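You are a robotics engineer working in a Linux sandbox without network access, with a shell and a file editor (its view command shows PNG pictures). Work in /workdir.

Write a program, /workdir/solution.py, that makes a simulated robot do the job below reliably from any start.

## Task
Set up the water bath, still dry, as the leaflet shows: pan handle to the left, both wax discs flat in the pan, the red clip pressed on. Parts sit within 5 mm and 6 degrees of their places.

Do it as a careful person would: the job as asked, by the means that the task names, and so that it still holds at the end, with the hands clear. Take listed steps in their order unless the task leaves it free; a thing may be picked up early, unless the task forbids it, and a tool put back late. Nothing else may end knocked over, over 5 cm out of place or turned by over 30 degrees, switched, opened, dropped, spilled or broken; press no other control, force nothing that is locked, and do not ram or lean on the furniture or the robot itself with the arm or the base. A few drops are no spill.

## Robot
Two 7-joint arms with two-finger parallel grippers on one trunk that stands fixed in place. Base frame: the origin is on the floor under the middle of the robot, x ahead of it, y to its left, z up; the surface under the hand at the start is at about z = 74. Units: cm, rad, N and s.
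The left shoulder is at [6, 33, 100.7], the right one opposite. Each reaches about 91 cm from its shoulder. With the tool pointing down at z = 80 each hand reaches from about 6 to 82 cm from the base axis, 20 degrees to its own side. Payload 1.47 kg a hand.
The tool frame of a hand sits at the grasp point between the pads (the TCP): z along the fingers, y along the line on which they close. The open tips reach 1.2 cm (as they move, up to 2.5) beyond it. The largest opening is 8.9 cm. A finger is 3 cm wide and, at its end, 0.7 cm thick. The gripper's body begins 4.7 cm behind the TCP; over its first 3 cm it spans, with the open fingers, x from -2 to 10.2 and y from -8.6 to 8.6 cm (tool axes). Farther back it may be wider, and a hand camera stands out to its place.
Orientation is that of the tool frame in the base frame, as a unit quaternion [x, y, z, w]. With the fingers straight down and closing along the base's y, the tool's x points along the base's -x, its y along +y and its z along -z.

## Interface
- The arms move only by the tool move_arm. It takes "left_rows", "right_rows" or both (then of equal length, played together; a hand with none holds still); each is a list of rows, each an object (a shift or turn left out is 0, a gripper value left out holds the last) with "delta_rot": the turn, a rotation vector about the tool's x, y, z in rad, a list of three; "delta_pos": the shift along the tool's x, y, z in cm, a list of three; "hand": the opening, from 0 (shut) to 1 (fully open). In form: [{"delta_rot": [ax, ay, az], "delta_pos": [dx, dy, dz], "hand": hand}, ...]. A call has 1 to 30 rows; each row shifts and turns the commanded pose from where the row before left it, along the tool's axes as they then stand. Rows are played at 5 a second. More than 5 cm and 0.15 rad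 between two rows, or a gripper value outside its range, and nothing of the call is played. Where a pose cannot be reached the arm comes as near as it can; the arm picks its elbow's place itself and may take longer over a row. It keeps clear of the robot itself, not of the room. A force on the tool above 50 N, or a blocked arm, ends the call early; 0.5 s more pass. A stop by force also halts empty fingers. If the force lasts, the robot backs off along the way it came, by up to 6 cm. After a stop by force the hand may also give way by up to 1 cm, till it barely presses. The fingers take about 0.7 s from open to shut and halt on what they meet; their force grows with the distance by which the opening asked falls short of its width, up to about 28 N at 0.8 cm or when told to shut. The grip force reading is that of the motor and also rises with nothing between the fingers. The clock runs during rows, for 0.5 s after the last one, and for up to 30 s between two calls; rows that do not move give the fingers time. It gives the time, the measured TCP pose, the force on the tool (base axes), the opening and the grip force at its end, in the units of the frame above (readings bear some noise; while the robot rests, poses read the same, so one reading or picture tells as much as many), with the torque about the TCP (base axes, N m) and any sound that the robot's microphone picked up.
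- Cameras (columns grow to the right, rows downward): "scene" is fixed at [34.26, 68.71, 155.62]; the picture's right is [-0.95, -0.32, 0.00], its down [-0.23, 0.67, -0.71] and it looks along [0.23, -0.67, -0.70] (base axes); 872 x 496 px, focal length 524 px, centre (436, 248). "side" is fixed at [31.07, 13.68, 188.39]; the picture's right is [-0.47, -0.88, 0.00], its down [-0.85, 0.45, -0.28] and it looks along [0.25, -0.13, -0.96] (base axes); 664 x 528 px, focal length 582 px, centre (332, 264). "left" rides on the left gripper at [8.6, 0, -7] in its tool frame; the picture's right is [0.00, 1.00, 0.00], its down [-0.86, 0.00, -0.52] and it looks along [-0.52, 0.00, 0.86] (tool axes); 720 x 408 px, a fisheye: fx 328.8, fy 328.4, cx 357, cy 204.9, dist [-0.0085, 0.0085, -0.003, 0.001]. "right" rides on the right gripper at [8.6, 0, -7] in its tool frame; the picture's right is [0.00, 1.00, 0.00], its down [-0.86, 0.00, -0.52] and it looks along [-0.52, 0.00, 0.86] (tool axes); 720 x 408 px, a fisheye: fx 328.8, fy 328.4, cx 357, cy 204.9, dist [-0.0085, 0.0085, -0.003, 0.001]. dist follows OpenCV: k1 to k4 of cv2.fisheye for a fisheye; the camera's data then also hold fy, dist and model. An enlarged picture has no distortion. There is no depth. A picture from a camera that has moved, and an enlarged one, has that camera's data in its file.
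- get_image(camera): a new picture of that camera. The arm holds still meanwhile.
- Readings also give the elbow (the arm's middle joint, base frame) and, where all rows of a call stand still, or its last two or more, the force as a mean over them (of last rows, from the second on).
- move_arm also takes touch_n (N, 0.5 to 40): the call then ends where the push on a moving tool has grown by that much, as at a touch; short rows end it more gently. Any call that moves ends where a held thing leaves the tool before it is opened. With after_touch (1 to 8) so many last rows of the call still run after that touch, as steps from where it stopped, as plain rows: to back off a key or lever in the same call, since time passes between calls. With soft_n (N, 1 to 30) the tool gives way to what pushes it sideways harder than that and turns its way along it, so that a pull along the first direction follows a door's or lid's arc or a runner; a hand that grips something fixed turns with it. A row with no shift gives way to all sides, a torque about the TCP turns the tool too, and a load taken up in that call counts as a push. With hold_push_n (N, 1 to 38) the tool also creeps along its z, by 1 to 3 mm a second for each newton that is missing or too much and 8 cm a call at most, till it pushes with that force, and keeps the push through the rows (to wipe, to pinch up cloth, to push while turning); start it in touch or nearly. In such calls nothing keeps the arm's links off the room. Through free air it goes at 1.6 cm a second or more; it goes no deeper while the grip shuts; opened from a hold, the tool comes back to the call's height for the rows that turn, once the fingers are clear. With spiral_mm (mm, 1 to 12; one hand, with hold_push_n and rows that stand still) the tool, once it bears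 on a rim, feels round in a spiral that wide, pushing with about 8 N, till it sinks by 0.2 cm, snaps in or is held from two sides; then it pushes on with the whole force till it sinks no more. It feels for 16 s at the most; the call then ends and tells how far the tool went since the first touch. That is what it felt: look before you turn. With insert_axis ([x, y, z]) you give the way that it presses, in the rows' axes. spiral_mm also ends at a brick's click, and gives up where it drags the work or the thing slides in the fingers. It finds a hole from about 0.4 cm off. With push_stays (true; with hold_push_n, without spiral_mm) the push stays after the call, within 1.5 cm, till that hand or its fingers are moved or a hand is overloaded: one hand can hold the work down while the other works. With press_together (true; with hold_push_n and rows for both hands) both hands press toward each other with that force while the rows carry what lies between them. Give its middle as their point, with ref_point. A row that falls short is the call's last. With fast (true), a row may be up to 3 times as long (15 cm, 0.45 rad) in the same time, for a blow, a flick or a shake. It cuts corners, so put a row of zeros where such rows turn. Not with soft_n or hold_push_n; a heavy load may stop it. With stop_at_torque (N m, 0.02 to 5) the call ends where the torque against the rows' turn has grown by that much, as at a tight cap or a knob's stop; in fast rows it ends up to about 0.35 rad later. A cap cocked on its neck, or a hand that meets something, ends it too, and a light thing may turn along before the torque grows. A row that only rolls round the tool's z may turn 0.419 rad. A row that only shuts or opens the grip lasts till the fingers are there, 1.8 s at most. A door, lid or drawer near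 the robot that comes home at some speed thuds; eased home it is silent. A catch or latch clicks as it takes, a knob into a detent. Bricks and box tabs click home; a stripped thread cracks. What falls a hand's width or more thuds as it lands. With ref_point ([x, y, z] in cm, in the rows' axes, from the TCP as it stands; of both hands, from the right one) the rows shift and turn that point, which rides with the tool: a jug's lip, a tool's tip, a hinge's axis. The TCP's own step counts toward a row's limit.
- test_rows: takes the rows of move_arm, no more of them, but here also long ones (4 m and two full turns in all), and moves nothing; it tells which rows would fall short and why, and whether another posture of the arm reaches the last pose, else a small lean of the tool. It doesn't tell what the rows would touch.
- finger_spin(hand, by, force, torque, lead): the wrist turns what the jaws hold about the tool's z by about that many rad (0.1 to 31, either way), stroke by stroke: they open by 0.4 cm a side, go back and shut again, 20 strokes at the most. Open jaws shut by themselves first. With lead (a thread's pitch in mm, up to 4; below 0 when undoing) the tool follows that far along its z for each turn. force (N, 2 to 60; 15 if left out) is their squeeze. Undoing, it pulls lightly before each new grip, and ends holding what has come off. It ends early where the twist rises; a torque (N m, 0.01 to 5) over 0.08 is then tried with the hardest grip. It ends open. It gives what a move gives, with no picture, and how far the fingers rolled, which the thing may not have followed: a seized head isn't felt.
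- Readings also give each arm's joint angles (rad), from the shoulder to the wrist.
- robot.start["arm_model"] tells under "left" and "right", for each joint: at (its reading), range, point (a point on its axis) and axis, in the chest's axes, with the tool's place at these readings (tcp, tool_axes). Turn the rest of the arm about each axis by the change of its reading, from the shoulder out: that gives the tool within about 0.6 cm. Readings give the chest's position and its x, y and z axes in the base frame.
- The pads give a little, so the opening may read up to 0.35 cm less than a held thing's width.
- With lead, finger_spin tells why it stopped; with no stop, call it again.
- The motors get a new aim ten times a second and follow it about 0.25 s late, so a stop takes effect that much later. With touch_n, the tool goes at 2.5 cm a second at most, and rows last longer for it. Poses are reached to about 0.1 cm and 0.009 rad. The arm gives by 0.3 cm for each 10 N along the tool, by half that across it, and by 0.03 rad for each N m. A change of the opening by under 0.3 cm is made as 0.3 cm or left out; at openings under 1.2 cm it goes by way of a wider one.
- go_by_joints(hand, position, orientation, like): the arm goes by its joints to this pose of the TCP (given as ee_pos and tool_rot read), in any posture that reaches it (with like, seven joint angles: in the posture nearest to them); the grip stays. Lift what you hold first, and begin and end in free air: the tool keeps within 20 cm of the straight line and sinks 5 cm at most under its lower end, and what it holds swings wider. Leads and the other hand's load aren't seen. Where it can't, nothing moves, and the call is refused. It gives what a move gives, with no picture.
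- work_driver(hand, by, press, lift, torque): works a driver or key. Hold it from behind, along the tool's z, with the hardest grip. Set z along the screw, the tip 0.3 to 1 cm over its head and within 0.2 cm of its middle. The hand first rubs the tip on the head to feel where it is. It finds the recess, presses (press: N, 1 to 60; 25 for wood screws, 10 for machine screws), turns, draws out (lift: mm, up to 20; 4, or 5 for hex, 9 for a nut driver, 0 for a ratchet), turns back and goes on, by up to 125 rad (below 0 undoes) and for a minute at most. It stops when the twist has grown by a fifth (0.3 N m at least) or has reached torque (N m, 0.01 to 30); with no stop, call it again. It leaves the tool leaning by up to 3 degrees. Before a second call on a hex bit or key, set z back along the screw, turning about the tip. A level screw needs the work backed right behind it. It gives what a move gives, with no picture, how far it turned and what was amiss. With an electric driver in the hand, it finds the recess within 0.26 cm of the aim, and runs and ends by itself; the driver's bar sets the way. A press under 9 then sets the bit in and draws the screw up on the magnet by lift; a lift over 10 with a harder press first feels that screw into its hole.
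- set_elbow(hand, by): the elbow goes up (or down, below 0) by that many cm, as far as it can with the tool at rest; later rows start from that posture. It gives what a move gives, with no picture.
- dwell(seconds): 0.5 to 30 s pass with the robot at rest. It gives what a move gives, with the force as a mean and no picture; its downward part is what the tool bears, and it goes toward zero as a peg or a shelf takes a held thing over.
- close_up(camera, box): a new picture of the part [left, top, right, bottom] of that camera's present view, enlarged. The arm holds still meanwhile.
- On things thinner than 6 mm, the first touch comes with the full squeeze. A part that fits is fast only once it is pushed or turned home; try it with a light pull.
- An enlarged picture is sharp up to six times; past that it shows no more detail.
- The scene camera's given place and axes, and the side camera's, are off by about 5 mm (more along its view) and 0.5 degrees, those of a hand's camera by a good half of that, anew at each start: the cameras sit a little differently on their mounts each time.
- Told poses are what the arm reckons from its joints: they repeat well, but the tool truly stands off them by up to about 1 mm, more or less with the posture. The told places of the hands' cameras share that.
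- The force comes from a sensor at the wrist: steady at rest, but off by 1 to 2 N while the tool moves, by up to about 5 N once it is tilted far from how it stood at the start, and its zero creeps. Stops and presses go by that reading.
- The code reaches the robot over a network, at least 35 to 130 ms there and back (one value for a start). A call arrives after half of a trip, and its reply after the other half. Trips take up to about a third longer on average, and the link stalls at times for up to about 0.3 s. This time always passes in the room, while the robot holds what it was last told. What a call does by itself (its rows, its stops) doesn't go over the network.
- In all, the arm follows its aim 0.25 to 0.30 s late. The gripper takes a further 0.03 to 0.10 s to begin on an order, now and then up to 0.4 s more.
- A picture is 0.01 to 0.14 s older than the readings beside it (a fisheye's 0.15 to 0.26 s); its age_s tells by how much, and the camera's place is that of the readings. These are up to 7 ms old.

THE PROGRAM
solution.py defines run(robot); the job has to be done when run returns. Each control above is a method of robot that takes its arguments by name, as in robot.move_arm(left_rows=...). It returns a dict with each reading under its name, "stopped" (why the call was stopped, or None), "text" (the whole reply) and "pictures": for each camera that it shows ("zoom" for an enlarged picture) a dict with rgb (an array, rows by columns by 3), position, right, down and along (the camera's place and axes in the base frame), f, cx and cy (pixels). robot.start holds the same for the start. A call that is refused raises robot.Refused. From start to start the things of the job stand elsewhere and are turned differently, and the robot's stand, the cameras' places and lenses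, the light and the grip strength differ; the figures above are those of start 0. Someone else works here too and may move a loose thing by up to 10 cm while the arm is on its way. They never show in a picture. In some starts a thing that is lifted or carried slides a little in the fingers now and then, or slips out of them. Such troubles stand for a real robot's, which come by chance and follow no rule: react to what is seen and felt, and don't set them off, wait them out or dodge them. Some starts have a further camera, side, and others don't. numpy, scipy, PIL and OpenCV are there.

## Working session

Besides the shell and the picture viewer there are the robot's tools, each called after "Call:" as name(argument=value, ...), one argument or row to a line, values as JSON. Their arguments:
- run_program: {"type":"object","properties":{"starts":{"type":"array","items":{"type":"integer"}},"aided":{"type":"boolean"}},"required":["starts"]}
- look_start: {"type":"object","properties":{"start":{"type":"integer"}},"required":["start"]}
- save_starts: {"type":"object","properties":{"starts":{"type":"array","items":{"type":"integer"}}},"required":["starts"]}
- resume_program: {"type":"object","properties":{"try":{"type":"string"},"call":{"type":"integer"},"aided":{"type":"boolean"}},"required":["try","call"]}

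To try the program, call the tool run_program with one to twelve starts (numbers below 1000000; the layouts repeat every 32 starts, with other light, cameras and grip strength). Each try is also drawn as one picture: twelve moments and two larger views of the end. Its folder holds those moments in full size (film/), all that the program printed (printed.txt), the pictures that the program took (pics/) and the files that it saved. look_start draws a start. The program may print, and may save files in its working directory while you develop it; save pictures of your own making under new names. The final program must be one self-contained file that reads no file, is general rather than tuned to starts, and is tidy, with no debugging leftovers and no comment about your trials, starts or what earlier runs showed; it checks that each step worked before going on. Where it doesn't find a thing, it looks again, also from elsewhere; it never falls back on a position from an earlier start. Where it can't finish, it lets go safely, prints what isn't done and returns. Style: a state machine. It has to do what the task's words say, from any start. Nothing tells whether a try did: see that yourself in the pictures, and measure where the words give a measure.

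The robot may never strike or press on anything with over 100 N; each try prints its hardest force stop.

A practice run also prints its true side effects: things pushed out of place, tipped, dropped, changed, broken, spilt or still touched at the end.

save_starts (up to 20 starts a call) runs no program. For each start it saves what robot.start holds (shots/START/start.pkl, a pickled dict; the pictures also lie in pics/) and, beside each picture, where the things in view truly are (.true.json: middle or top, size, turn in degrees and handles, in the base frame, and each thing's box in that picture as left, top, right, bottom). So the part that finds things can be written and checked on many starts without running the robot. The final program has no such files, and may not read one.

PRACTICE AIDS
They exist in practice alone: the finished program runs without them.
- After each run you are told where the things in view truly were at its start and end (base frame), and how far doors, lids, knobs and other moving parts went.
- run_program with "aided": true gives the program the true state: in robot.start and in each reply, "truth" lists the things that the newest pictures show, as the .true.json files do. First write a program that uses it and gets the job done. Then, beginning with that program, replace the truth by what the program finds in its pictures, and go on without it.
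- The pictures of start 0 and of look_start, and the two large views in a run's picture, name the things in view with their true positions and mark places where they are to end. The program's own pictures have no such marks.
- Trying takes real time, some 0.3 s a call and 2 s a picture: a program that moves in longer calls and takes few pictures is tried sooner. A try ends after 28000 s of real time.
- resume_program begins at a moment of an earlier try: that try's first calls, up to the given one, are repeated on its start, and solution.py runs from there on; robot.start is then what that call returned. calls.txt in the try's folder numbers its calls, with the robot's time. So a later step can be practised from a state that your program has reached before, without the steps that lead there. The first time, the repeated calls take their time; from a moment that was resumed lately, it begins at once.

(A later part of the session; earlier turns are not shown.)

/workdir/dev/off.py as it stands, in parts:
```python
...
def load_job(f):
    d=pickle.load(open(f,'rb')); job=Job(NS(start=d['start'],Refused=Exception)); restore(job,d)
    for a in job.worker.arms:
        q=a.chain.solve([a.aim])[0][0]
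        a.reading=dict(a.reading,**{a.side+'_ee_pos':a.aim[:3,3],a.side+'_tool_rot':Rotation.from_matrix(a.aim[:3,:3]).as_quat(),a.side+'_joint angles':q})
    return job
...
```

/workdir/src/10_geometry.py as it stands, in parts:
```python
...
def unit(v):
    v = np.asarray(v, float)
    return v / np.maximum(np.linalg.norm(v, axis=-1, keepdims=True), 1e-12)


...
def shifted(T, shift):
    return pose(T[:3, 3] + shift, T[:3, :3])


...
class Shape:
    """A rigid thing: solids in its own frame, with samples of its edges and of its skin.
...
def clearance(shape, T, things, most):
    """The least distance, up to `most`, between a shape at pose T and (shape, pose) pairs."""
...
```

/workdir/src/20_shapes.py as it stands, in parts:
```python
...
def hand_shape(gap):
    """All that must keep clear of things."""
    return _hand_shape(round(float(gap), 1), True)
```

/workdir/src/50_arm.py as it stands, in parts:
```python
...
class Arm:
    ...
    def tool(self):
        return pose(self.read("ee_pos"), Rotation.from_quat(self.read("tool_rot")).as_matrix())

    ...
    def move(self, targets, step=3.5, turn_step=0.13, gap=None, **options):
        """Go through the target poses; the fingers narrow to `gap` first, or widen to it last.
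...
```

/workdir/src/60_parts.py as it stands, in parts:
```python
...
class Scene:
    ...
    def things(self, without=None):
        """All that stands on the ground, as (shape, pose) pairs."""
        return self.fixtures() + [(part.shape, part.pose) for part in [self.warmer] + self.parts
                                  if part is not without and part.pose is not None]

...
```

```bash
cd /workdir; ls runs/046_start128 | head -100; sed -n 1,200p runs/046_start128/dev.txt | cut -c1-220
```

```text
calls.txt
dev.txt
film
film.png
joints.txt
pics
printed.txt
s000_START.pkl
s002_SURVEY.pkl
s036_CHECK.pkl
s036_CHOOSE.pkl
s036_REVIEW.pkl
s043_PICK.pkl
s043_PLAN.pkl
s053_SET_DOWN.pkl
s059_CHECK.pkl
s059_CHOOSE.pkl
s066_PICK.pkl
s066_PLAN.pkl
s069_RECOVER.pkl
s070_SURVEY.pkl
s089_CHECK.pkl
s089_CHOOSE.pkl
s089_REVIEW.pkl
s097_PICK.pkl
s097_PLAN.pkl
s108_CARRY.pkl
s114_PLACE.pkl
s121_CHECK.pkl
s128_CHECK.pkl
s128_CHOOSE.pkl
s134_PICK.pkl
s134_PLAN.pkl
s144_CARRY.pkl
s150_PLACE.pkl
s157_CHECK.pkl
s165_CHECK.pkl
s165_CHOOSE.pkl
s174_PICK.pkl
s174_PLAN.pkl
s184_CARRY.pkl
s190_PLACE.pkl
s197_CHECK.pkl
s203_CHECK.pkl
s203_CHOOSE.pkl
s209_PICK.pkl
s209_PLAN.pkl
s219_CARRY.pkl
s225_PLACE.pkl
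s233_CHECK.pkl
s239_CHECK.pkl
s239_CHOOSE.pkl
s246_PICK.pkl
s246_PLAN.pkl
s257_CARRY.pkl
s263_PLACE.pkl
s266_CHECK.pkl
s272_CHECK.pkl
s272_CHOOSE.pkl
s281_PICK.pkl
s281_PLAN.pkl
s288_RECOVER.pkl
s289_SURVEY.pkl
s308_REVIEW.pkl
s327_CHECK.pkl
s327_CHOOSE.pkl
s334_CLEAR.pkl
s334_PLAN.pkl
s334_RECOVER.pkl
s334_SHOVE.pkl
s335_SURVEY.pkl
s355_REVIEW.pkl
s370_CHECK.pkl
s370_CHOOSE.pkl
s377_CLEAR.pkl
s377_PLAN.pkl
s377_RECOVER.pkl
s377_SHOVE.pkl
s378_SURVEY.pkl
s398_REVIEW.pkl
s411_CHECK.pkl
s411_CHOOSE.pkl
s417_CLEAR.pkl
s417_PLAN.pkl
s417_RECOVER.pkl
s417_SHOVE.pkl
s418_SURVEY.pkl
s437_REVIEW.pkl
s452_CHECK.pkl
s452_CHOOSE.pkl
s460_CLEAR.pkl
s460_PLAN.pkl
s460_RECOVER.pkl
s460_SHOVE.pkl
s461_SURVEY.pkl
s481_REVIEW.pkl
s494_CHECK.pkl
s494_CHOOSE.pkl
s500_CLEAR.pkl
s500_PLAN.pkl
#0 t0 w0 cpu1 START 
#2 t7 w3 cpu1 SURVEY 
  #36 inspect warmer 0.78 [0.82 0.73] 399 d [-0.01 -0.01  0.03 -0.   -0.    0.11] at [62.93 -7.1  75.29] tilt 0.0 hd -90.0
  leaf True cal [(np.True_, array([-0.28,  0.03,  0.5 , -0.16, -0.13, -0.03])), (np.True_, array([-0.52, -0.17,  0.37,  0.06, -0.29,  0.15]))] []
#36 t64 w125 cpu19 REVIEW 
#36 t64 w125 cpu19 CHOOSE 
#36 t64 w136 cpu22 CHECK clip
  #43 inspect clip 0.82 [0.81 0.83] 462 d [ 0.03  0.02  0.13 -0.   -0.    0.65] at [ 62.49 -22.76  75.39] tilt 0.0 hd -17.4
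#43 t82 w148 cpu23 PLAN clip
  plan False 2.9 r w3.28 g4.1 c1.2 sl45 at[ 61.98 -24.38  78.29] cam-107 -> r w3.28 g4.0 c0.7 sl45 at[ 48.74 -29.89  78.19] cam135
#43 t82 w158 cpu25 PICK clip
  #46 glance clip 0.9 [0.9] 203 d [ 0.02  0.04 -0.   -0.   -0.   -0.15] at [ 62.51 -22.71  75.39] tilt 0.0 hd -17.6
  #53 measure_grip clip 0.92 [0.92] 130 d [-0.14 -0.09  0.01 -1.89  3.22  1.82] at [ 62.53 -22.6   81.31] tilt 4.2 hd -17.4
#53 t100 w173 cpu26 SET_DOWN clip
   #57 move_arm stop: stopped in row 10 (right hand): touch [] [0.  0.4 0.5]
#59 t119 w198 cpu26 CHOOSE clip
#59 t119 w202 cpu27 CHECK pot
  #66 inspect pot 0.8 [0.79 0.82] 422 d [-0.02  0.04  0.06  0.    0.    0.36] at [67.87 28.05 75.32] tilt 0.0 hd 166.8
#66 t141 w216 cpu28 PLAN pot
  plan True 0.0 l w0.44 g2.0 c0.0 sl0 at[61.11 29.63 81.04] cam77 -> l w0.44 g1.1 c0.0 sl0 at[62.92 -0.16 86.76] cam0
#66 t141 w216 cpu29 PICK pot
  #69 glance pot 0.15 [0.15] 171 d [0. 0. 0. 0. 0. 0.] at [67.87 28.05 75.32] tilt 0.0 hd 166.8
  !! Lost('the pot is not where it was') [(array([ 0.25,  0.41, -0.21,  1.85,  0.11,  0.9 ,  1.33]), array([61.12, 29.63, 85.49]))]
#69 t146 w220 cpu29 RECOVER pot
#70 t150 w222 cpu29 SURVEY pot
  leaf True cal [(np.True_, array([-0.28,  0.03,  0.5 , -0.16, -0.13, -0.03])), (np.True_, array([-0.52, -0.17,  0.37,  0.06, -0.29,  0.15]))] []
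#89 t176 w254 cpu37 REVIEW pot
#89 t176 w254 cpu37 CHOOSE pot
#89 t176 w261 cpu40 CHECK pot
  #97 inspect pot 0.8 [0.8 0.8] 424 d [ 0.05  0.09  0.02 -0.    0.   -0.14] at [66.47 20.71 75.31] tilt 0.0 hd 166.9
#97 t205 w278 cpu41 PLAN pot
  plan True 0.0 l w0.44 g2.0 c0.0 sl0 at[59.53 20.48 81.03] cam92 -> l w0.44 g1.1 c0.0 sl0 at[61.13 -0.4  86.76] cam15
#97 t205 w279 cpu41 PICK pot
  #101 glance pot 0.73 [0.73] 182 d [ 0.04 -0.02  0.   -0.   -0.   -0.05] at [66.51 20.69 75.31] tilt 0.0 hd 166.8
  #108 measure_grip pot 0.73 [0.73] 155 d [-0.02 -0.1  -0.08 -0.24 -0.25 -0.97] at [66.48 20.59 79.58] tilt 0.7 hd 166.0
#108 t220 w293 cpu41 CARRY pot
  #111 measure_grip pot 0.75 [0.75] 155 d [ 0.01 -0.   -0.   -0.05  0.05  0.02] at [62.9  -7.18 83.06] tilt 0.1 hd 90.1
  #113 glance warmer 0.81 [0.81] 78 d [ 0.1   0.11 -0.   -0.    0.   -0.  ] at [63.02 -6.99 75.29] tilt 0.0 hd -90.0
#114 t229 w303 cpu42 PLACE pot
  #117 measure_grip pot 0.74 [0.74] 155 d [-0.02  0.01 -0.01  0.05 -0.12 -0.21] at [62.94 -7.01 81.96] tilt 0.3 hd 89.9
   #118 move_arm stop: stopped in row 11 (left hand): touch [] [ 0.2  0.5 -1.1]
#121 t240 w316 cpu43 CHECK pot
  #128 inspect pot 0.86 [0.91 0.81] 398 d [-0.04  0.02  0.09  0.15  0.2  -0.04] at [63.02 -6.98 81.13] tilt 0.0 hd 89.8
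  err [-0.01  0.    0.09] [0.09 0.24]
#128 t248 w322 cpu43 CHOOSE pot
#128 t248 w322 cpu43 CHECK trivet
  #134 inspect trivet 0.82 [0.82 0.82] 620 d [ 0.06 -0.01  0.09 -0.    0.   -0.02] at [50.58 27.22 75.38] tilt 0.0 hd 93.4
#134 t260 w333 cpu44 PLAN trivet
  plan True 0.7 l w7.58 g8.9 c0.1 sl8 at[50.53 27.97 77.45] cam-87 -> l w7.58 g8.3 c0.4 sl8 at[62.37 -6.61 83.97] cam-30
#134 t260 w334 cpu45 PICK trivet
  #137 glance trivet 0.82 [0.82] 290 d [0.02 0.03 0.   0.   0.   0.03] at [50.6  27.26 75.38] tilt 0.0 hd 93.4
  #144 measure_grip trivet 0.81 [0.81] 289 d [ 0.01 -0.    0.03 -0.05  0.03  0.06] at [50.48 27.85 79.84] tilt 0.1 hd 93.5
#144 t276 w347 cpu46 CARRY trivet
  #147 measure_grip trivet 0.74 [0.74] 288 d [-0.    0.    0.   -0.    0.   -0.21] at [62.87 -7.08 89.08] tilt 0.2 hd 149.1
  #149 glance pot 0.88 [0.88] 97 d [-0.02 -0.02 -0.   -0.   -0.   -0.  ] at [63.   -7.   81.13] tilt 0.0 hd 89.8
#150 t285 w358 cpu47 PLACE trivet
  #154 measure_grip trivet 0.82 [0.82] 289 d [-0.    0.    0.01 -0.01 -0.19  0.06] at [62.98 -7.04 82.82] tilt 0.2 hd 150.2
#157 t306 w376 cpu48 CHECK trivet
  #165 inspect trivet 0.76 [0.75 0.76] 570 d [-0.04 -0.07  0.03  0.13 -0.26 -0.09] at [62.91 -7.03 81.63] tilt 0.0 hd 149.7
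  err [ 0.04 -0.1   0.03] [0.11 0.21]
#165 t319 w385 cpu49 CHOOSE trivet
#165 t319 w385 cpu49 CHECK collar
  #174 inspect collar 0.87 [0.9  0.83] 542 d [0.   0.01 0.07 0.   0.   0.07] at [ 71.02 -41.3   75.36] tilt 0.0 hd 102.7
#174 t339 w397 cpu50 PLAN collar
  plan True 0.0 r w3.49 g5.1 c0.0 sl0 at[ 69.73 -35.6   78.  ] cam13 -> r w3.49 g4.2 c0.0 sl0 at[63.02 -1.14 89.1 ] cam-0
#174 t339 w398 cpu50 PICK collar
  #177 glance collar 0.85 [0.85] 230 d [-0.    0.03 -0.    0.   -0.   -0.06] at [ 71.01 -41.28  75.36] tilt 0.0 hd 102.7
  #184 measure_grip collar 0.84 [0.84] 205 d [-0.1  -0.05 -0.   -0.34  0.03 -0.56] at [ 70.9  -41.38  79.82] tilt 0.3 hd 102.1
#184 t355 w411 cpu51 CARRY collar
  #187 measure_grip collar 0.83 [0.83] 205 d [ 0.01 -0.    0.   -0.05 -0.02  0.02] at [62.98 -7.04 89.07] tilt 0.3 hd 89.7
  #189 glance pot 0.66 [0.66] 96 d [-0.09 -0.05  0.    0.   -0.   -0.  ] at [62.91 -7.05 81.13] tilt 0.0 hd 89.8
#190 t363 w421 cpu52 PLACE collar
  #193 measure_grip collar 0.83 [0.83] 206 d [-0.01  0.01 -0.01  0.08  0.04 -0.15] at [63.02 -7.07 87.38] tilt 0.5 hd 90.0
   #194 move_arm stop: stopped in row 12 (right hand): touch [] [-0.1  0.1  0.4]
#197 t375 w435 cpu52 CHECK collar
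  #203 inspect collar 0.88 [0.91 0.84] 541 d [-0.06 -0.08 -0.03  0.03 -0.05  0.03] at [62.83 -7.12 86.43] tilt 0.0 hd 89.7
  err [ 0.1  -0.14 -0.03] [0.17 0.23]
#203 t384 w442 cpu53 CHOOSE collar
#203 t384 w442 cpu53 CHECK pan
  #209 inspect pan 0.76 [0.77 0.74] 1013 d [ 0.2  -0.28  0.63 -4.05 -0.53  1.38] at [ 54.24 -46.38  77.38] tilt 33.0 hd -83.6
#209 t397 w454 cpu54 PLAN pan
  plan True 0.7 r w0.6 g2.2 c0.5 sl29 at[ 56.19 -44.74  86.25] cam32 -> r w0.6 g1.3 c0.1 sl4 at[ 65.02 -10.71  91.36] cam30
#209 t397 w458 cpu56 PICK pan
  #212 glance pan 0.76 [0.76] 542 d [-0.04 -0.09  0.    0.    0.   -0.01] at [ 54.2  -46.47  77.38] tilt 33.0 hd -83.6
  #219 measure_grip pan 0.79 [0.79] 436 d [-0.09 -0.09 -0.08  0.18 -1.29  2.36] at [ 54.17 -42.98  83.89] tilt 32.6 hd -80.7
#219 t416 w471 cpu57 CARRY pan
  #222 measure_grip pan 0.79 [0.79] 436 d [-0.01 -0.01  0.    0.01 -0.02  0.1 ] at [62.83 -7.06 89.51] tilt 0.0 hd -90.0
  #224 glance collar 0.86 [0.86] 137 d [ 0.    0.02  0.    0.    0.   -0.  ] at [62.83 -7.11 86.43] tilt 0.0 hd 89.7
#225 t424 w482 cpu58 PLACE pan
  #229 measure_grip pan 0.79 [0.79] 406 d [-0.01  0.01 -0.   -0.02  0.12  0.05] at [62.86 -7.12 84.02] tilt 0.1 hd -90.0
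   #230 move_arm stop: stopped in row 11 (right hand): touch [] [ 0.4 -0.2  0.5]
#233 t443 w504 cpu59 CHECK pan
  #239 inspect pan 0.79 [0.82 0.76] 993 d [-0.04 -0.04  0.03  0.04 -0.09 -0.77] at [62.9  -7.07 83.16] tilt 0.0 hd -91.2
  err [ 0.02 -0.03  0.03] [0.07 1.05]
#239 t455 w512 cpu60 CHOOSE pan
#239 t455 w512 cpu60 CHECK lower wax disc
  #246 inspect lower wax disc 0.79 [0.74 0.84] 255 d [ 0.12  0.02  0.15 -0.   -0.   -0.  ] at [49.24 10.51 75.44] tilt 0.0 hd 0.0
#246 t473 w524 cpu61 PLAN lower wax disc
  plan True 0.2 r w5.18 g6.8 c0.0 sl0 at[49.24 10.51 78.03] cam90 -> r w5.18 g5.9 c0.2 sl0 at[62.96 -7.03 93.46] cam44
#246 t473 w526 cpu62 PICK lower wax disc
  #250 glance lower wax disc 0.71 [0.71] 127 d [-0.1  -0.07 -0.    0.    0.    0.  ] at [49.14 10.44 75.44] tilt 0.0 hd 0.0
  #257 measure_grip lower wax disc 0.81 [0.81] 111 d [ 0.03  0.01 -0.17  0.17 -1.02  0.  ] at [49.09 10.38 79.82] tilt 0.6 hd 0.1
#257 t496 w541 cpu63 CARRY lower wax disc
  #260 measure_grip lower wax disc 0.75 [0.75] 111 d [-0.   -0.    0.   -0.03  0.09  0.  ] at [62.94 -7.2  93.82] tilt 0.2 hd -45.6
  #262 glance pan 0.82 [0.82] 358 d [-0.02 -0.01  0.    0.    0.    0.  ] at [62.88 -7.08 83.16] tilt 0.0 hd -91.2
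#263 t504 w550 cpu64 PLACE lower wax disc
#266 t512 w555 cpu64 CHECK lower wax disc
  #272 inspect lower wax disc 0.9 [0.92 0.89] 248 d [-0.06  0.04 -0.02  0.09 -0.2   0.  ] at [62.8  -6.94 83.5 ] tilt 0.0 hd -45.6
  err [-0.1  -0.15 -0.02] [0.18 0.  ]
#272 t523 w564 cpu65 CHOOSE lower wax disc
#272 t523 w564 cpu65 CHECK upper wax disc
  #281 inspect upper wax disc 0.83 [0.84 0.82] 254 d [ 0.08  0.08  0.1  -0.   -0.   -0.  ] at [62.21 10.42 75.38] tilt 0.0 hd 90.0
#281 t544 w577 cpu66 PLAN upper wax disc
  plan True 0.8 l w5.18 g6.8 c0.1 sl8 at[62.3  10.64 78.15] cam-112 -> l w5.18 g5.9 c0.6 sl8 at[62.76 -6.89 93.63] cam-38
#281 t544 w578 cpu67 PICK upper wax disc
  #285 glance upper wax disc 0.83 [0.83] 122 d [-0.02  0.   -0.   -0.    0.   -0.  ] at [62.19 10.43 75.38] tilt 0.0 hd 90.0
   #287 move_arm stop: stopped in row 30 (left hand): touch [] [0.5 0.6 0.9]
  !! Lost('the fingers met something on their way to the upper wax disc') [(array([ 0.01,  0.51,  0.43,  1.42, -0.07,  1.25, -1.55]), array([62.28, 10.64, 96.15]))]
#288 t563 w594 cpu67 RECOVER upper wax disc
#289 t565 w595 cpu67 SURVEY upper wax disc
  leaf True cal [(np.True_, array([-0.28,  0.03,  0.5 , -0.16, -0.13, -0.03])), (np.True_, array([-0.52, -0.17,  0.37,  0.06, -0.29,  0.15]))] []
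#308 t594 w620 cpu71 REVIEW upper wax disc
  #315 inspect collar 0.85 [0.87 0.83] 319 d [-0.02 -0.22  0.02 -0.   -0.   -0.45] at [62.81 -7.33 86.45] tilt 0.0 hd 89.2
  #321 inspect pan 0.8 [0.82 0.77] 975 d [ -0.11  -1.24   0.66 -10.54   0.62   0.56] at [62.77 -8.32 83.82] tilt 10.6 hd -90.6
  #327 inspect lower wax disc 0.85 [0.81 0.89] 191 d [ -0.09  -1.19   0.77 -11.79   0.78  -0.  ] at [62.71 -8.13 84.26] tilt 11.8 hd -45.0
#327 t630 w643 cpu74 CHOOSE upper wax disc
#327 t630 w646 cpu76 CHECK pan
  #334 inspect pan 0.79 [0.77 0.8 ] 1025 d [-0.01 -0.01 -0.01  0.03  0.12 -0.03] at [62.75 -8.33 83.81] tilt 10.5 hd -90.6
#334 t644 w657 cpu77 PLAN pan
#334 t644 w690 cpu98 CLEAR pan
#334 t644 w690 cpu98 SHOVE pan
  !! Trouble('the pan cannot be grasped where it lies') [(array([ 0.34,  0.56,  0.41,  1.04, -0.21,  1.58, -1.93]), array([ 57.3 ,   0.57, 105.84]))]
#334 t644 w690 cpu98 RECOVER pan
#335 t667 w699 cpu98 SURVEY pan
  leaf True cal [(np.True_, array([-0.28,  0.03,  0.5 , -0.16, -0.13, -0.03])), (np.True_, array([-0.52, -0.17,  0.37,  0.06, -0.29,  0.15]))] []
#355 t697 w756 cpu129 REVIEW pan
  #363 inspect collar 0.88 [0.88 0.87] 325 d [ 0.1   0.07  0.03 -0.   -0.   -0.1 ] at [62.91 -7.25 86.48] tilt 0.0 hd 89.1
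  #370 inspect lower wax disc 0.88 [0.92 0.83] 248 d [ 0.1   0.13 -0.01  1.18 -0.61  0.11] at [62.81 -7.99 84.25] tilt 10.6 hd -45.0
#370 t748 w783 cpu130 CHOOSE pan
#370 t748 w787 cpu133 CHECK pan
  #377 inspect pan 0.76 [0.73 0.79] 1011 d [-0.06 -0.03 -0.   -0.3   0.43 -0.12] at [62.78 -8.22 83.83] tilt 10.7 hd -90.8
#377 t765 w798 cpu134 PLAN pan
#377 t765 w825 cpu154 CLEAR pan
#377 t765 w825 cpu154 SHOVE pan
  !! Trouble('the pan cannot be grasped where it lies') [(array([ 0.71,  0.56, -0.34,  1.04,  0.18,  1.57,  2.51]), array([ 59.7 ,   3.1 , 105.89]))]
#377 t765 w825 cpu154 RECOVER pan
#378 t788 w834 cpu154 SURVEY pan
  leaf True cal [(np.True_, array([-0.28,  0.03,  0.5 , -0.16, -0.13, -0.03])), (np.True_, array([-0.52, -0.17,  0.37,  0.06, -0.29,  0.15]))] []
#398 t817 w891 cpu186 REVIEW pan
  #405 inspect collar 0.88 [0.9  0.86] 309 d [-0.08 -0.07 -0.05  0.    0.    0.12] at [62.82 -7.32 86.43] tilt 0.0 hd 89.2
  #411 inspect lower wax disc 0.89 [0.84 0.93] 239 d [-0.12 -0.12 -0.02 -0.26  0.51 -0.09] at [62.69 -8.12 84.23] tilt 10.9 hd -45.1
#411 t869 w919 cpu188 CHOOSE pan
#411 t869 w922 cpu190 CHECK pan
  #417 inspect pan 0.79 [0.8  0.78] 996 d [-0.01 -0.05  0.13 -0.41  0.13  0.1 ] at [62.77 -8.33 83.83] tilt 10.7 hd -90.6
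#417 t885 w933 cpu191 PLAN pan
#417 t885 w958 cpu211 CLEAR pan
#417 t885 w958 cpu211 SHOVE pan
  !! Trouble('the pan cannot be grasped where it lies') [(array([ 0.43,  0.4 ,  0.15,  1.32, -0.25,  1.17,  0.63]), array([ 63.6 ,  -2.64, 106.89]))]
#417 t885 w958 cpu211 RECOVER pan
#418 t906 w967 cpu211 SURVEY pan
  leaf True cal [(np.True_, array([-0.28,  0.03,  0.5 , -0.16, -0.13, -0.03])), (np.True_, array([-0.52, -0.17,  0.37,  0.06, -0.29,  0.15]))] []
#437 t933 w1015 cpu239 REVIEW pan
  #445 inspect collar 0.87 [0.87 0.86] 317 d [ 0.09  0.11  0.03  0.   -0.   -0.12] at [62.91 -7.21 86.46] tilt 0.0 hd 89.1
  #452 inspect lower wax disc 0.88 [0.92 0.84] 248 d [ 0.12  0.13  0.    0.38 -0.41  0.07] at [62.81 -7.99 84.23] tilt 10.5 hd -45.1
#452 t983 w1044 cpu240 CHOOSE pan
#452 t983 w1046 cpu242 CHECK pan
  #460 inspect pan 0.74 [0.7  0.77] 1013 d [-0.08 -0.02  0.04 -0.34  0.53 -0.16] at [62.78 -8.22 83.83] tilt 10.7 hd -90.8
#460 t1000 w1056 cpu242 PLAN pan
#460 t1000 w1074 cpu261 CLEAR pan
#460 t1000 w1074 cpu261 SHOVE pan
  !! Trouble('the pan cannot be grasped where it lies') [(array([ 0.67,  0.55, -0.27,  1.05,  0.14,  1.56,  2.53]), array([ 59.69,   3.08, 105.77]))]
#460 t1000 w1074 cpu261 RECOVER pan
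#461 t1020 w1083 cpu261 SURVEY pan
  leaf True cal [(np.True_, array([-0.28,  0.03,  0.5 , -0.16, -0.13, -0.03])), (np.True_, array([-0.52, -0.17,  0.37,  0.06, -0.29,  0.15]))] []
#481 t1050 w1109 cpu265 REVIEW pan
  #488 inspect collar 0.82 [0.85 0.81] 308 d [-0.1  -0.12 -0.02 -0.    0.    0.07] at [62.82 -7.33 86.44] tilt 0.0 hd 89.2
  #494 inspect lower wax disc 0.86 [0.83 0.89] 240 d [-0.09 -0.13  0.02 -0.36  0.45 -0.08] at [62.71 -8.11 84.26] tilt 10.9 hd -45.1
#494 t1076 w1128 cpu267 CHOOSE pan
#494 t1076 w1130 cpu269 CHECK pan
  #500 inspect pan 0.79 [0.82 0.77] 996 d [-0.02 -0.06  0.1  -0.24  0.12  0.08] at [62.78 -8.33 83.82] tilt 10.6 hd -90.6
#500 t1091 w1141 cpu270 PLAN pan
#500 t1091 w1162 cpu290 CLEAR pan
#500 t1091 w1162 cpu290 SHOVE pan
  !! Trouble('the pan cannot be grasped where it lies') [(array([ 0.46,  0.4 ,  0.11,  1.32, -0.22,  1.16,  0.62]), array([ 63.59,  -2.61, 106.92]))]
#500 t1091 w1162 cpu290 RECOVER pan
#501 t1113 w1172 cpu290 SURVEY pan
  leaf True cal [(np.True_, array([-0.28,  0.03,  0.5 , -0.16, -0.13, -0.03])), (np.True_, array([-0.52, -0.17,  0.37,  0.06, -0.29,  0.15]))] []
#520 t1139 w1219 cpu320 REVIEW pan
  #528 inspect collar 0.88 [0.89 0.88] 320 d [ 0.09  0.1   0.01  0.   -0.   -0.06] at [62.91 -7.23 86.46] tilt 0.0 hd 89.1
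  #535 inspect lower wax disc 0.88 [0.92 0.84] 248 d [ 0.09  0.12 -0.01  0.42 -0.3   0.05] at [62.81 -7.99 84.25] tilt 10.4 hd -45.1
#535 t1188 w1247 cpu321 CHOOSE pan
#535 t1188 w1249 cpu323 CHECK pan
  #543 inspect pan 0.76 [0.73 0.79] 1012 d [-0.06  0.    0.02 -0.18  0.5  -0.1 ] at [62.78 -8.22 83.8 ] tilt 10.6 hd -90.8
#543 t1206 w1261 cpu324 PLAN pan
#543 t1206 w1280 cpu343 CLEAR pan
#543 t1206 w1280 cpu343 SHOVE pan
  !! Trouble('the pan cannot be grasped where it lies') [(array([ 0.67,  0.55, -0.26,  1.04,  0.14,  1.57,  2.54]), array([ 59.66,   3.  , 105.85]))]
#543 t1206 w1280 cpu343 RECOVER pan
#544 t1226 w1289 cpu343 SURVEY pan
  leaf True cal [(np.True_, array([-0.28,  0.03,  0.5 , -0.16, -0.13, -0.03])), (np.True_, array([-0.52, -0.17,  0.37,  0.06, -0.29,  0.15]))] []
```

```bash
cd /workdir; cat dev/off.py; cat dev/why.py; cat dev/b.py; cat src/20_shapes.py
```

```text
from lib import *
from types import SimpleNamespace as NS
_h=open('/workdir/dev/h.py').read()
exec(_h[_h.index('def snap'):_h.index('def staged')])
def load_job(f):
    d=pickle.load(open(f,'rb')); job=Job(NS(start=d['start'],Refused=Exception)); restore(job,d)
    for a in job.worker.arms:
        q=a.chain.solve([a.aim])[0][0]
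        a.reading=dict(a.reading,**{a.side+'_ee_pos':a.aim[:3,3],a.side+'_tool_rot':Rotation.from_matrix(a.aim[:3,:3]).as_quat(),a.side+'_joint angles':q})
    return job
def load_views(f):
    d=pickle.load(open(f,'rb'))
    d['V']=[View(v,v['camera'],[(fingers_shape(d['gap']),v['tool'])]) for v in d['views']]
    return d
def pic_views(run,names,job,gap=8.88):
    out=[]
    for n in names:
        j=json.load(open(f'{run}/pics/{n:03d}_zoom.json')); j['rgb']=cv2.imread(f'{run}/pics/{n:03d}_zoom.png')[:,:,::-1].copy()
        T=told(j); tool=T@inverse(CAMERA_MOUNT)
        arm=job.worker.arms[0 if j.get('side',None)=='left' or (j.get('side') is None and n in LEFTS) else 1]
        out.append(View(j,T@arm.camera_error,[(fingers_shape(gap),tool)]))
    return out
LEFTS=set()
# why.py state.pkl : which source holds exist
import sys; sys.path.insert(0,'/workdir/dev')
from off import *
for f in sys.argv[1:]:
    job=load_job(f); sc=job.scene; p=job.part; pl=job.planner(p); W=inverse(sc.warmer.pose)
    print(f,p.name,'at',apply(W@p.pose,p.shape.centre).round(1),'up',p.pose[2,:3].round(2),'sunk',round(clearance(p.shape,p.pose,pl.now,0),2))
    for s in pl.sources:
        c=s.least_costs(range(len(s.grasps))); idx=np.flatnonzero(np.isfinite(c))
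        g=np.array([clearance(hand_shape(s.grasps[i].width),p.pose@s.grasps[i].tool,s.ground,1)>=0.1 for i in idx],bool)
        r=np.array([clearance(hand_shape(s.grasps[i].width),p.pose@s.grasps[i].tool,s.things,1) for i in idx])
        ok=[i for i in idx if s.hold(i)]
        print('  ',s.arm.side,'reach',len(idx),'ground',sum(g),'shut',int(np.sum((r>=.15)&g)),'best room',r[g].max().round(2) if any(g) else None,'holds',len(ok))
# usage: b.py "{opts}" [extra files]   |  b.py final
import sys; sys.path.insert(0,'/workdir/dev')
from tools import load
s=load()
if sys.argv[1:]!=['final']:
    s+=open('/workdir/dev/h.py').read().replace('__OPT__',sys.argv[1] if len(sys.argv)>1 else '{}')
    for f in sys.argv[2:]: s+='\n'+open(f).read()
open('/workdir/solution.py','w').write(s); compile(s,'solution.py','exec')

# ---------------------------------------------------------------------------------------------
# The things and the hand.  A part's origin is the middle of its foot.  In the finished bath all
# parts have the warmer's axes: x to the robot's right, y away from it.
# ---------------------------------------------------------------------------------------------

PLATE_TOP, BOARD_THICKNESS = 5.75, 1.3
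PAN_FLARE, TAB_X, TAB_TOP = 0.087, 4.635, 10.2
SLOT_X, EYE_X, CLIP_TOP = 0.962, -0.83, 2.2
STEM_LENGTH = 7.6

WARMER = Shape([Tube(0, 6.43, 4.9, PLATE_TOP - 0.1, rims="ot", sides=False),
                box(both(7.47), both(7.47), (0.53, 4.92), "outline", bevel=0.5),
                box((2.4, 4.5), (-8.8, -7.4), (1.4, 3.5), "none")], 0.5)
BOARD = Shape([box(both(38), (-17, 15), (-BOARD_THICKNESS, 0))], 1.0)
TABLE = Shape([box(both(90), (-21, 60), (-9, -BOARD_THICKNESS), "none")])
BLOCK = Shape([box((12, 15), (8, 11), (0, 4.6))], 0.2)
PEG = Shape([box((14.35, 14.65), (0.8, 2.2), (0, 1.9))], 0.1)
ON_PEG = [pose((14.5 - SLOT_X, 1.5, 0.65))]
IN_BLOCK = [pose((13.6, 9.4, STEM_LENGTH + z)) for z in (0.3, 0.9, 1.5)]


def leaflet_shape(half_width, height=26.5):
    """The leaning leaflet; its origin is the middle of its front lower edge."""
    depth = 0.71 * height
    face = [(x, y, z) for x in both(half_width) for y, z in ((0, 0), (depth, height))]
    return Shape([Hull(face + [(x, depth + 1, 0) for x in both(half_width)], "outline")], 1.0)


LEAFLET = leaflet_shape(21)
LEAFLET_ROOM, LEAFLET_ROOM_PLACE = leaflet_shape(38), pose((0, 16, -BOARD_THICKNESS))

POT = Shape([Tube(6.9, 7.16, 5.7, 5.92, rims="ot it", sides=False),
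             Tube(6.9, 7.05, 0.5, 5.7, rims=""),
             Tube(0, 6.9, 0, 0.25, rims="", sides=False)]
            + [box(both(1.54), (s * 7.0, s * 8.73), (3.75, 5.1), "outline", bevel=0.15)
               for s in both(1)], 0.5)
TRIVET = Shape([Tube(2.575, 3.79, 0, 1.62)]
               + [box((3.5, 6.5), both(0.27), (0, 1.6), yaw=k * 120 * DEG) for k in range(3)], 0.3)
COLLAR = Shape([Tube(4.58, 7.6, 0.8, 1.04, rims="ot it", sides=False),
                Tube(6.2, 6.7, 0, 0.8, rims="", sides=False)]
               + [Tube(0, 0.78, 1.04, 2.72, at=(0, s * 6.4), rims="ot") for s in both(1)], 0.4,
               marks=[Tube(4.39, 5, 0.75, 1, rims="ib", sides=False)])
PAN = Shape([Tube(4.23, 4.48, 8.2, 8.41, rims="ot it", sides=False),
             Tube(0, 3.7, 0, 0.22, rims="", sides=False)]
            + [Tube(3.6 + PAN_FLARE * z, 3.73 + PAN_FLARE * z, z, z + 2, rims="", sides=False)
               for z in (0.3, 2.3, 4.3, 6.2)]
            + [Hull(np.vstack([box_corners((4.487, 4.783), both(0.68), (7.1, TAB_TOP - 0.18)),
                               box_corners((4.487, 4.783), both(0.5), (TAB_TOP,))])),
               box((-14.45, -5.83), both(0.87), (7.14, 8.51), "outline", bevel=0.25),
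               box((-6, -4.3), both(0.59), (7.75, 7.98))], 0.25,
            marks=[cone((3.75, 0), (4.48, 8.41), 48), Tube(3.57, 5, 0.27, 1, rims="ib", sides=False)])
DISC = Shape([Tube(0, 2.6, 0.15, 1.45, sides=False), Tube(0, 2.45, 0, 1.6, sides=False)], 0.3)
CLIP = Shape([box((0.274, 1.65), both(1.18), (0, CLIP_TOP)),
              prism([(x, s * y) for x, y in ((0.32, 0.8), (-1.23, 0.8), (-1.63, 0.4))
                     for s in both(1)], 1.03, CLIP_TOP + 0.03)], 0.12,
             marks=[Tube(0, 0.47, 1, CLIP_TOP + 0.03, at=(EYE_X, 0), rims="ot", sides=False)])
THERMOMETER = Shape([Tube(0, 1.89, 0, 1.2), cone((1.85, 0), (1.65, -0.2), 36), Tube(0, 0.48, -1.0, 0, rims=""),
                     Tube(0, 0.17, 0.4 - STEM_LENGTH, -0.5, rims=""),
                     cone((0.17, 0.4 - STEM_LENGTH), (0.05, -STEM_LENGTH), 12)], 0.2)

FULL_GAP, PAD_CORNER = 8.9, 1.4
CAMERA_MOUNT = pose((8.625, 0, -7.09), turn(-31.144 * DEG * EY) @ turn(90 * DEG * EZ))
HAND_BODY = Hull(np.vstack([box_corners(both(2.3), both(5.05), (-4.7,)),
                            box_corners(both(3.8), both(5.05), (-16,))]), "none")
WRIST = [box((-5.8, -3.3), both(1.6), (-12, -8.2), "none"),
         Hull(apply(CAMERA_MOUNT, box_corners(both(1.5), both(1.5), (-2.9, 0.2))), "none"),
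         Hull(np.vstack([box_corners((3, 4), both(0.7), (-13.2, -11.6)),
                         box_corners((8.5, 10), both(0.7), (-10, -8.2))]), "none"),
         Tube(0, 4.8, -21, -15, rims="", sides=False),
         prism(10 * ring_points(8)[:, :2], -30, -20, "none")]


def finger_reach(gap):
    """How far the fingertips stand beyond the TCP at an opening."""
    return np.sqrt(5.5 ** 2 - (gap / 2 - 0.9) ** 2) - 3.04


def finger_solids(gap, side):
    y, tip = gap / 2, finger_reach(gap)

    def slab(half_outline, y0, y1):
        return Hull([(s * x, side * (y + dy), tip - depth) for x, depth in half_outline
                     for s in both(1) for dy in (y0, y1)], "outline")

    def link(joints, radius, half_width, shows):
        return Hull([(x, side * (cy + a), cz + b) for x in both(half_width) for cy, cz in joints
                     for a, b, _ in radius * ring_points(12)], shows)

    pivot = (y + 2.6, tip - 6.05)
    inner_pivot = (y + 1.09, tip - 4.58)
    swing = unit(np.subtract(pivot, (3.5, -9.09)))
    knuckle = pivot + 1.6 * swing[::-1] * [1, -1] - 0.5 * swing
    return [slab([(1.57, 3.99), (1.57, 0.37), (1.46, 0.11), (1.2, 0)], 0.2, 0.69),
            slab([(1.545, 3.86), (1.545, 0.33), (1.3, 0.09)], 0.01, 0.2),
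            slab([(0.73, 4.2), (0.73, 1.38), (0.63, 1.01), (0.37, 0.75), (0, 0.65)], 0.69, 1.4),
            link([inner_pivot, (2, -7.59)], 0.6, 1.32, "outline"),
            link([inner_pivot, pivot], 0.68, 0.9, "none"),
            link([pivot, knuckle, (4.5, -9.09)], 0.7, 0.7, "none")]


@lru_cache(maxsize=None)
def _hand_shape(gap, whole):
    return Shape(finger_solids(gap, 1) + finger_solids(gap, -1) + [HAND_BODY] + WRIST * whole, 0.15)


def fingers_shape(gap):
    """What the hand's own camera can see of it."""
    return _hand_shape(round(float(gap), 2), False)


def hand_shape(gap):
    """All that must keep clear of things."""
    return _hand_shape(round(float(gap), 1), True)
```

```bash
cd /workdir; cat > tmp/a1.py <<'E'
import sys; sys.path.insert(0,'/workdir/dev')
from off import *
job=load_job('runs/046_start128/s281_PICK.pkl'); sc=job.scene; h=job.move.pick
print(h.tool.round(2),h.standoff,h.gap)
hand=hand_shape(h.gap)
for L in range(0,19,1):
    T=shifted(h.tool,unit(h.standoff)*L)
    out=[]
    for k,s in enumerate(hand.solids):
        c=clearance(Shape([s],0.15),T,[(sc.pan.shape,sc.pan.pose)],3)
        if c<2.0: out.append((k,round(c,2)))
    print(L,T[:3,3].round(1),round(clearance(hand,T,sc.things(sc.discs[1]),3),2),out)
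E
python3 tmp/a1.py; grep -n "^28[4-9]\|#28[4-9]" runs/046_start128/calls.txt | cut -c1-300; ls runs/046_start128/pics | head -80 | tr '\n' ' '; ls runs/046_start128/film
```

```text
[[-0.38 -0.92 -0.05 62.3 ]
 [-0.92  0.38 -0.13 10.64]
 [ 0.14 -0.   -0.99 78.15]
 [ 0.    0.    0.    1.  ]] [-0.  0. 18.] 6.779999999999999
0 [62.3 10.6 78.2] 0.61 [(12, np.float64(0.88)), (14, np.float64(1.6)), (15, np.float64(0.61)), (16, np.float64(1.91))]
1 [62.3 10.6 79.2] 0.62 [(12, np.float64(0.88)), (14, np.float64(1.26)), (15, np.float64(0.62))]
2 [62.3 10.6 80.2] 0.65 [(12, np.float64(0.87)), (14, np.float64(1.12)), (15, np.float64(0.65))]
3 [62.3 10.6 81.2] 0.73 [(12, np.float64(0.86)), (14, np.float64(0.79)), (15, np.float64(0.73))]
4 [62.3 10.6 82.2] 0.79 [(12, np.float64(0.86)), (14, np.float64(0.79)), (15, np.float64(1.57))]
5 [62.3 10.6 83.2] 0.79 [(9, np.float64(1.95)), (12, np.float64(0.85)), (14, np.float64(0.9))]
6 [62.3 10.6 84.2] 0.84 [(9, np.float64(1.93)), (12, np.float64(0.84)), (14, np.float64(1.53))]
7 [62.3 10.6 85.2] 0.84 [(9, np.float64(1.71)), (12, np.float64(0.84))]
8 [62.3 10.6 86.2] 0.84 [(9, np.float64(1.71)), (12, np.float64(0.84))]
9 [62.3 10.6 87.2] 1.11 [(6, np.float64(1.83)), (7, np.float64(1.85)), (9, np.float64(1.75)), (12, np.float64(1.11))]
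10 [62.3 10.6 88.2] 1.39 [(6, np.float64(1.46)), (7, np.float64(1.39)), (9, np.float64(1.84)), (12, np.float64(1.7))]
11 [62.3 10.6 89.2] 1.27 [(6, np.float64(1.34)), (7, np.float64(1.27)), (9, np.float64(1.88))]
12 [62.3 10.6 90.2] 1.14 [(6, np.float64(1.23)), (7, np.float64(1.14))]
13 [62.3 10.6 91.2] 1.04 [(6, np.float64(1.11)), (7, np.float64(1.04))]
14 [62.3 10.6 92.2] 0.76 [(6, np.float64(1.03)), (7, np.float64(0.76))]
15 [62.3 10.6 93.2] 1.04 [(6, np.float64(1.06)), (7, np.float64(1.04))]
16 [62.3 10.6 94.2] 1.59 [(6, np.float64(1.59)), (7, np.float64(1.62))]
17 [62.3 10.6 95.2] 2.19 []
18 [62.3 10.6 96.2] 2.87 []
284:284 553.5 s dwell
285:285 553.7 s close_up
286:286 554.6 s move_arm
287:287 561.7 s move_arm
288:288 563.1 s move_arm
289:289 564.9 s move_arm
000_left.json 000_left.png 000_right.json 000_right.png 000_scene.json 000_scene.png 000_side.json 000_side.png 007_zoom.json 007_zoom.png 011_zoom.json 011_zoom.png 015_zoom.json 015_zoom.png 018_zoom.json 018_zoom.png 024_zoom.json 024_zoom.png 028_zoom.json 028_zoom.png 032_zoom.json 032_zoom.png 035_zoom.json 035_zoom.png 039_zoom.json 039_zoom.png 044_zoom.json 044_zoom.png 049_zoom.json 049_zoom.png 053_zoom.json 053_zoom.png 057_zoom.json 057_zoom.png 066_zoom.json 066_zoom.png 079_zoom.json 079_zoom.png 083_zoom.json 083_zoom.png 086_zoom.json 086_zoom.png 091_zoom.json 091_zoom.png 095_zoom.json 095_zoom.png 099_zoom.json 099_zoom.png 103_zoom.json 103_zoom.png 106_zoom.json 106_zoom.png 109_zoom.json 109_zoom.png 114_zoom.json 114_zoom.png 119_zoom.json 119_zoom.png 123_zoom.json 123_zoom.png 131_zoom.json 131_zoom.png 135_zoom.json 135_zoom.png 137_zoom.json 137_zoom.png 141_zoom.json 141_zoom.png 149_zoom.json 149_zoom.png 153_zoom.json 153_zoom.png 157_zoom.json 157_zoom.png 160_zoom.json 160_zoom.png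 164_zoom.json 164_zoom.png 171_zoom.json 171_zoom.png 00_0s.png
01_62s.png
02_108s.png
03_202s.png
04_281s.png
05_443s.png
06_613s.png
07_1020s.png
08_1193s.png
09_1475s.png
10_1744s.png
11_2052s.png
```

```bash
cd /workdir; cat src/10_geometry.py
```

```text
# ---------------------------------------------------------------------------------------------
# Poses and solids
# ---------------------------------------------------------------------------------------------

EX, EY, EZ = np.eye(3)
DEG = np.pi / 180


def unit(v):
    v = np.asarray(v, float)
    return v / np.maximum(np.linalg.norm(v, axis=-1, keepdims=True), 1e-12)


def wrap(angle, period=2 * np.pi):
    return (angle + period / 2) % period - period / 2


def turn(rotvec):
    return Rotation.from_rotvec(rotvec).as_matrix()


def rotvec(R):
    return Rotation.from_matrix(R).as_rotvec()


def turn_onto(a, b):
    """The smallest rotation that takes direction a to direction b."""
    axis = np.cross(a, b)
    if np.linalg.norm(axis) < 1e-9:
        axis = np.cross(a, EX if abs(a[0]) < 0.9 else EY)
    return turn(unit(axis) * angle_between(a, b))


def angle_between(a, b):
    return np.arccos(np.clip(np.sum(unit(a) * unit(b), axis=-1), -1, 1))


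def pose(p=(0, 0, 0), R=None):
    T = np.eye(4)
    T[:3, 3] = p
    if R is not None:
        T[:3, :3] = R
    return T


def inverse(T):
    return pose(-T[:3, :3].T @ T[:3, 3], T[:3, :3].T)


def apply(T, points):
    return np.asarray(points, float) @ T[:3, :3].T + T[:3, 3]


def shifted(T, shift):
    return pose(T[:3, 3] + shift, T[:3, :3])


def nudged(T, step, about):
    """T shifted by step[:3] and turned by step[3:] about a point."""
    R = turn(step[3:])
    return pose(about + step[:3] + R @ (T[:3, 3] - about), R @ T[:3, :3])


def blend(a, b, share):
    return pose(a[:3, 3] + share * (b[:3, 3] - a[:3, 3]),
                a[:3, :3] @ turn(share * rotvec(a[:3, :3].T @ b[:3, :3])))


def separation(a, b):
    """The distance and the angle between two poses."""
    return np.linalg.norm(a[:3, 3] - b[:3, 3]), np.linalg.norm(rotvec(a[:3, :3].T @ b[:3, :3]))


def heading(T):
    return np.arctan2(T[1, 0], T[0, 0])


def tilt(T):
    return angle_between(T[:3, 2], EZ)


def levelled(T, centre):
    """T turned about a point of its own frame till its z stands upright."""
    return nudged(T, np.concatenate([np.zeros(3), rotvec(turn_onto(T[:3, 2], EZ))]), apply(T, centre))


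def ring_points(count):
    a = np.arange(count) * 2 * np.pi / count
    return np.stack([np.cos(a), np.sin(a), 0 * a], axis=1)


def edge_rows(points, tangent, face_a, face_b, crease):
    """Edge samples as rows: point, tangent, the normals of both faces, and whether the edge
    shows where it is no outline."""
    columns = [np.broadcast_to(c, np.shape(points)) for c in (points, tangent, face_a, face_b)]
    return np.hstack(columns + [np.full((len(points), 1), float(crease))])


def line_points(a, b, spacing):
    count = max(1, int(np.linalg.norm(b - a) / spacing + 0.37))
    return a + np.outer((np.arange(count) + 0.5) / count, b - a)


class Tube:
    """A hollow or full cylinder along z.  `rims` names the circles that show as edges: outer
    (o) or inner (i), top (t) or bottom (b)."""

    def __init__(self, inner, outer, z0, z1, at=(0, 0), rims="ot ob it ib", sides=True):
        self.inner, self.outer, self.z0, self.z1 = inner, outer, z0, z1
        self.at = np.array([at[0], at[1], 0.0])
        self.rims, self.sides = rims.split(), sides

    def edges(self, spacing):
        rows = []
        for rim in self.rims:
            radius, side = (self.outer, 1) if rim[0] == "o" else (self.inner, -1)
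            z, face = (self.z1, EZ) if rim[1] == "t" else (self.z0, -EZ)
            if radius > 0:
                out = ring_points(max(12, int(2 * np.pi * radius / spacing + 0.37)))
                rows.append(edge_rows(self.at + radius * out + z * EZ, np.cross(EZ, out),
                                      face, side * out, True))
        if self.sides:
            half = turn(EZ * np.pi / 64)
            for out in ring_points(64):
                foot = self.at + self.outer * out
                line = line_points(foot + self.z0 * EZ, foot + self.z1 * EZ, spacing)
                rows.append(edge_rows(line, EZ, half @ out, half.T @ out, False))
        return rows

    def distance(self, points):
        r = np.hypot(points[..., 0] - self.at[0], points[..., 1] - self.at[1])
        dr = np.maximum(r - self.outer, self.inner - r) if self.inner else r - self.outer
        dz = np.maximum(points[..., 2] - self.z1, self.z0 - points[..., 2])
        return np.hypot(np.maximum(dr, 0), np.maximum(dz, 0)) + np.minimum(np.maximum(dr, dz), 0)

    def blocks(self, points, eye, grow):
        """Which of the lines from the points to the eye pass through the solid."""
        start, way = points - self.at, eye - points
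        dz = np.where(np.abs(way[:, 2]) < 1e-9, 1e-9, way[:, 2])
        ta, tb = (self.z0 - grow - start[:, 2]) / dz, (self.z1 + grow - start[:, 2]) / dz
        a = np.sum(way[:, :2] ** 2, axis=1) + 1e-12
        mid = -np.sum(way[:, :2] * start[:, :2], axis=1) / a
        miss = np.sum((start[:, :2] + mid[:, None] * way[:, :2]) ** 2, axis=1)
        half = np.sqrt(np.maximum((self.outer + grow) ** 2 - miss, 0) / a)
        near = np.maximum(np.maximum(np.minimum(ta, tb), mid - half), 0)
        far = np.minimum(np.minimum(np.maximum(ta, tb), mid + half), 1)
        if not self.inner:
            return near < far
        half = np.sqrt(np.maximum((self.inner - grow) ** 2 - miss, 0) / a)
        return (near < far) & ((near < mid - half) | (far > mid + half))

    def outline(self):
        ring = self.at + self.outer * ring_points(24)
        return np.vstack([ring + self.z0 * EZ, ring + self.z1 * EZ])

    def skin(self, spacing):
        spacing = min(spacing, 0.8)
        levels = np.linspace(self.z0, self.z1, int((self.z1 - self.z0) / spacing) + 2)
        radii = np.linspace(self.inner, self.outer, int((self.outer - self.inner) / spacing) + 2)
        circles = [(self.outer, z) for z in levels]
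        circles += [(r, z) for r in radii[:-1] for z in (self.z0, self.z1)]
        return np.vstack([self.at + r * ring_points(int(2 * np.pi * r / spacing) + 4) + z * EZ
                          for r, z in circles])


class Hull:
    """The convex hull of some corners.  `shows` is "all", "outline" or "none"."""

    def __init__(self, corners, shows="all"):
        self.hull = ConvexHull(np.asarray(corners, float))
        self.planes = np.unique(np.round(self.hull.equations, 6), axis=0)
        self.shows = shows

    def _lines(self):
        hull = self.hull
        for i, (triangle, neighbours) in enumerate(zip(hull.simplices, hull.neighbors)):
            for k, j in enumerate(neighbours):
                na, nb = hull.equations[i, :3], hull.equations[j, :3]
                if i < j and na @ nb < 0.9999:
                    ends = sorted(np.delete(triangle, k))
                    yield ends, na, nb

    def edges(self, spacing):
        rows = []
        if self.shows != "none":
            for ends, na, nb in sorted(self._lines(), key=lambda line: line[0]):
                a, b = self.hull.points[ends]
                if np.linalg.norm(b - a) > spacing / 2:
                    rows.append(edge_rows(line_points(a, b, spacing), unit(b - a), na, nb,
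                                          self.shows == "all" and na @ nb < 0.6))
        return rows

    def distance(self, points):
        return np.max(points @ self.planes[:, :3].T + self.planes[:, 3], axis=-1)

    def blocks(self, points, eye, grow):
        height = points @ self.planes[:, :3].T + self.planes[:, 3] - grow
        rate = (eye - points) @ self.planes[:, :3].T
        t = -height / np.where(np.abs(rate) < 1e-9, 1e-9, rate)
        leaving = rate > -1e-9
        near = np.maximum(np.where(leaving, 0, t).max(axis=1), 0)
        far = np.minimum(np.where(leaving, t, 1).min(axis=1), 1)
        return near < far

    def outline(self):
        return self.hull.points[self.hull.vertices]

    def skin(self, spacing):
        points = [self.outline()]
        points += [line_points(*self.hull.points[ends], spacing) for ends, _, _ in self._lines()]
        for a, b, c in self.hull.points[self.hull.simplices]:
            n = int(np.sqrt(np.linalg.norm(np.cross(b - a, c - a))) / spacing) + 1
            points += [[a + (b - a) * i / n + (c - a) * j / n]
                       for i in range(1, n) for j in range(1, n - i + 1)]
        return np.vstack(points)


def box_corners(x, y, z):
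    return np.array(list(itertools.product(x, y, z)), float)


def box(x, y, z, shows="all", bevel=0.0, yaw=0.0):
    """A box between pairs of limits, its edges cut back by `bevel`, turned about z."""
    if bevel:
        limits = np.sort([x, y, z], axis=1)
        inset = limits + [bevel, -bevel]
        corners = np.vstack([box_corners(*[limits[k] if k == axis else inset[k] for k in range(3)])
                             for axis in range(3)])
    else:
        corners = box_corners(x, y, z)
    return Hull(corners @ turn(EZ * yaw).T, shows)


def prism(outline, z0, z1, shows="all"):
    return Hull([(x, y, z) for x, y in outline for z in (z0, z1)], shows)


def cone(first, second, count):
    """A smooth solid between two circles, each given by its radius and height."""
    return Hull(np.vstack([radius * ring_points(count) + z * EZ for radius, z in (first, second)]), "outline")


def both(value):
    return -value, value


class Shape:
    """A rigid thing: solids in its own frame, with samples of its edges and of its skin.
    `marks` add edges but no matter."""

    def __init__(self, solids, spacing=0.4, marks=()):
        self.solids, self.spacing, self.marks = list(solids), spacing, list(marks)
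        outlines = [solid.outline() for solid in self.solids]
        self.bounds = [(o.min(axis=0), o.max(axis=0)) for o in outlines]
        self.outline = np.vstack(outlines)
        self.centre = (self.outline.min(axis=0) + self.outline.max(axis=0)) / 2
        self.radius = np.linalg.norm(self.outline - self.centre, axis=1).max()

    @cached_property
    def edges(self):
        return np.vstack([rows for solid in self.solids + self.marks
                          for rows in solid.edges(self.spacing)])

    @cached_property
    def skin(self):
        return np.vstack([solid.skin(np.clip(np.linalg.norm(high - low) / 12, 0.4, 2.5))
                          for solid, (low, high) in zip(self.solids, self.bounds)])

    def gap_to(self, points, most):
        """The least distance from the points to the shape, up to `most`."""
        points = points[np.sum((points - self.centre) ** 2, axis=1) < (self.radius + most) ** 2]
        for solid, (low, high) in zip(self.solids, self.bounds):
            near = points[np.all((points > low - abs(most)) & (points < high + abs(most)), axis=1)]
            if len(near):
                most = min(most, solid.distance(near).min())
        return most

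    def blocks(self, points, eye, grow):
        way = eye - points
        along = np.sum((self.centre - points) * way, axis=1) / np.sum(way ** 2, axis=1)
        nearest = points + np.clip(along, 0, 1)[:, None] * way
        near = np.linalg.norm(nearest - self.centre, axis=1) < self.radius + grow
        hidden = np.zeros(len(points), bool)
        if near.any():
            hidden[near] = np.any([s.blocks(points[near], eye, grow) for s in self.solids], axis=0)
        return hidden


def clearance(shape, T, things, most):
    """The least distance, up to `most`, between a shape at pose T and (shape, pose) pairs."""
    centre, least = apply(T, shape.centre), most
    for other, place in things:
        if np.linalg.norm(apply(place, other.centre) - centre) < shape.radius + other.radius + least:
            relative = inverse(place) @ T
            gap = other.gap_to(apply(relative, shape.skin), max(least, 1.0))
            if gap < 1.0 and other.radius < 20:
                gap = shape.gap_to(apply(inverse(relative), other.skin), gap)
            least = min(least, gap)
    return least
```

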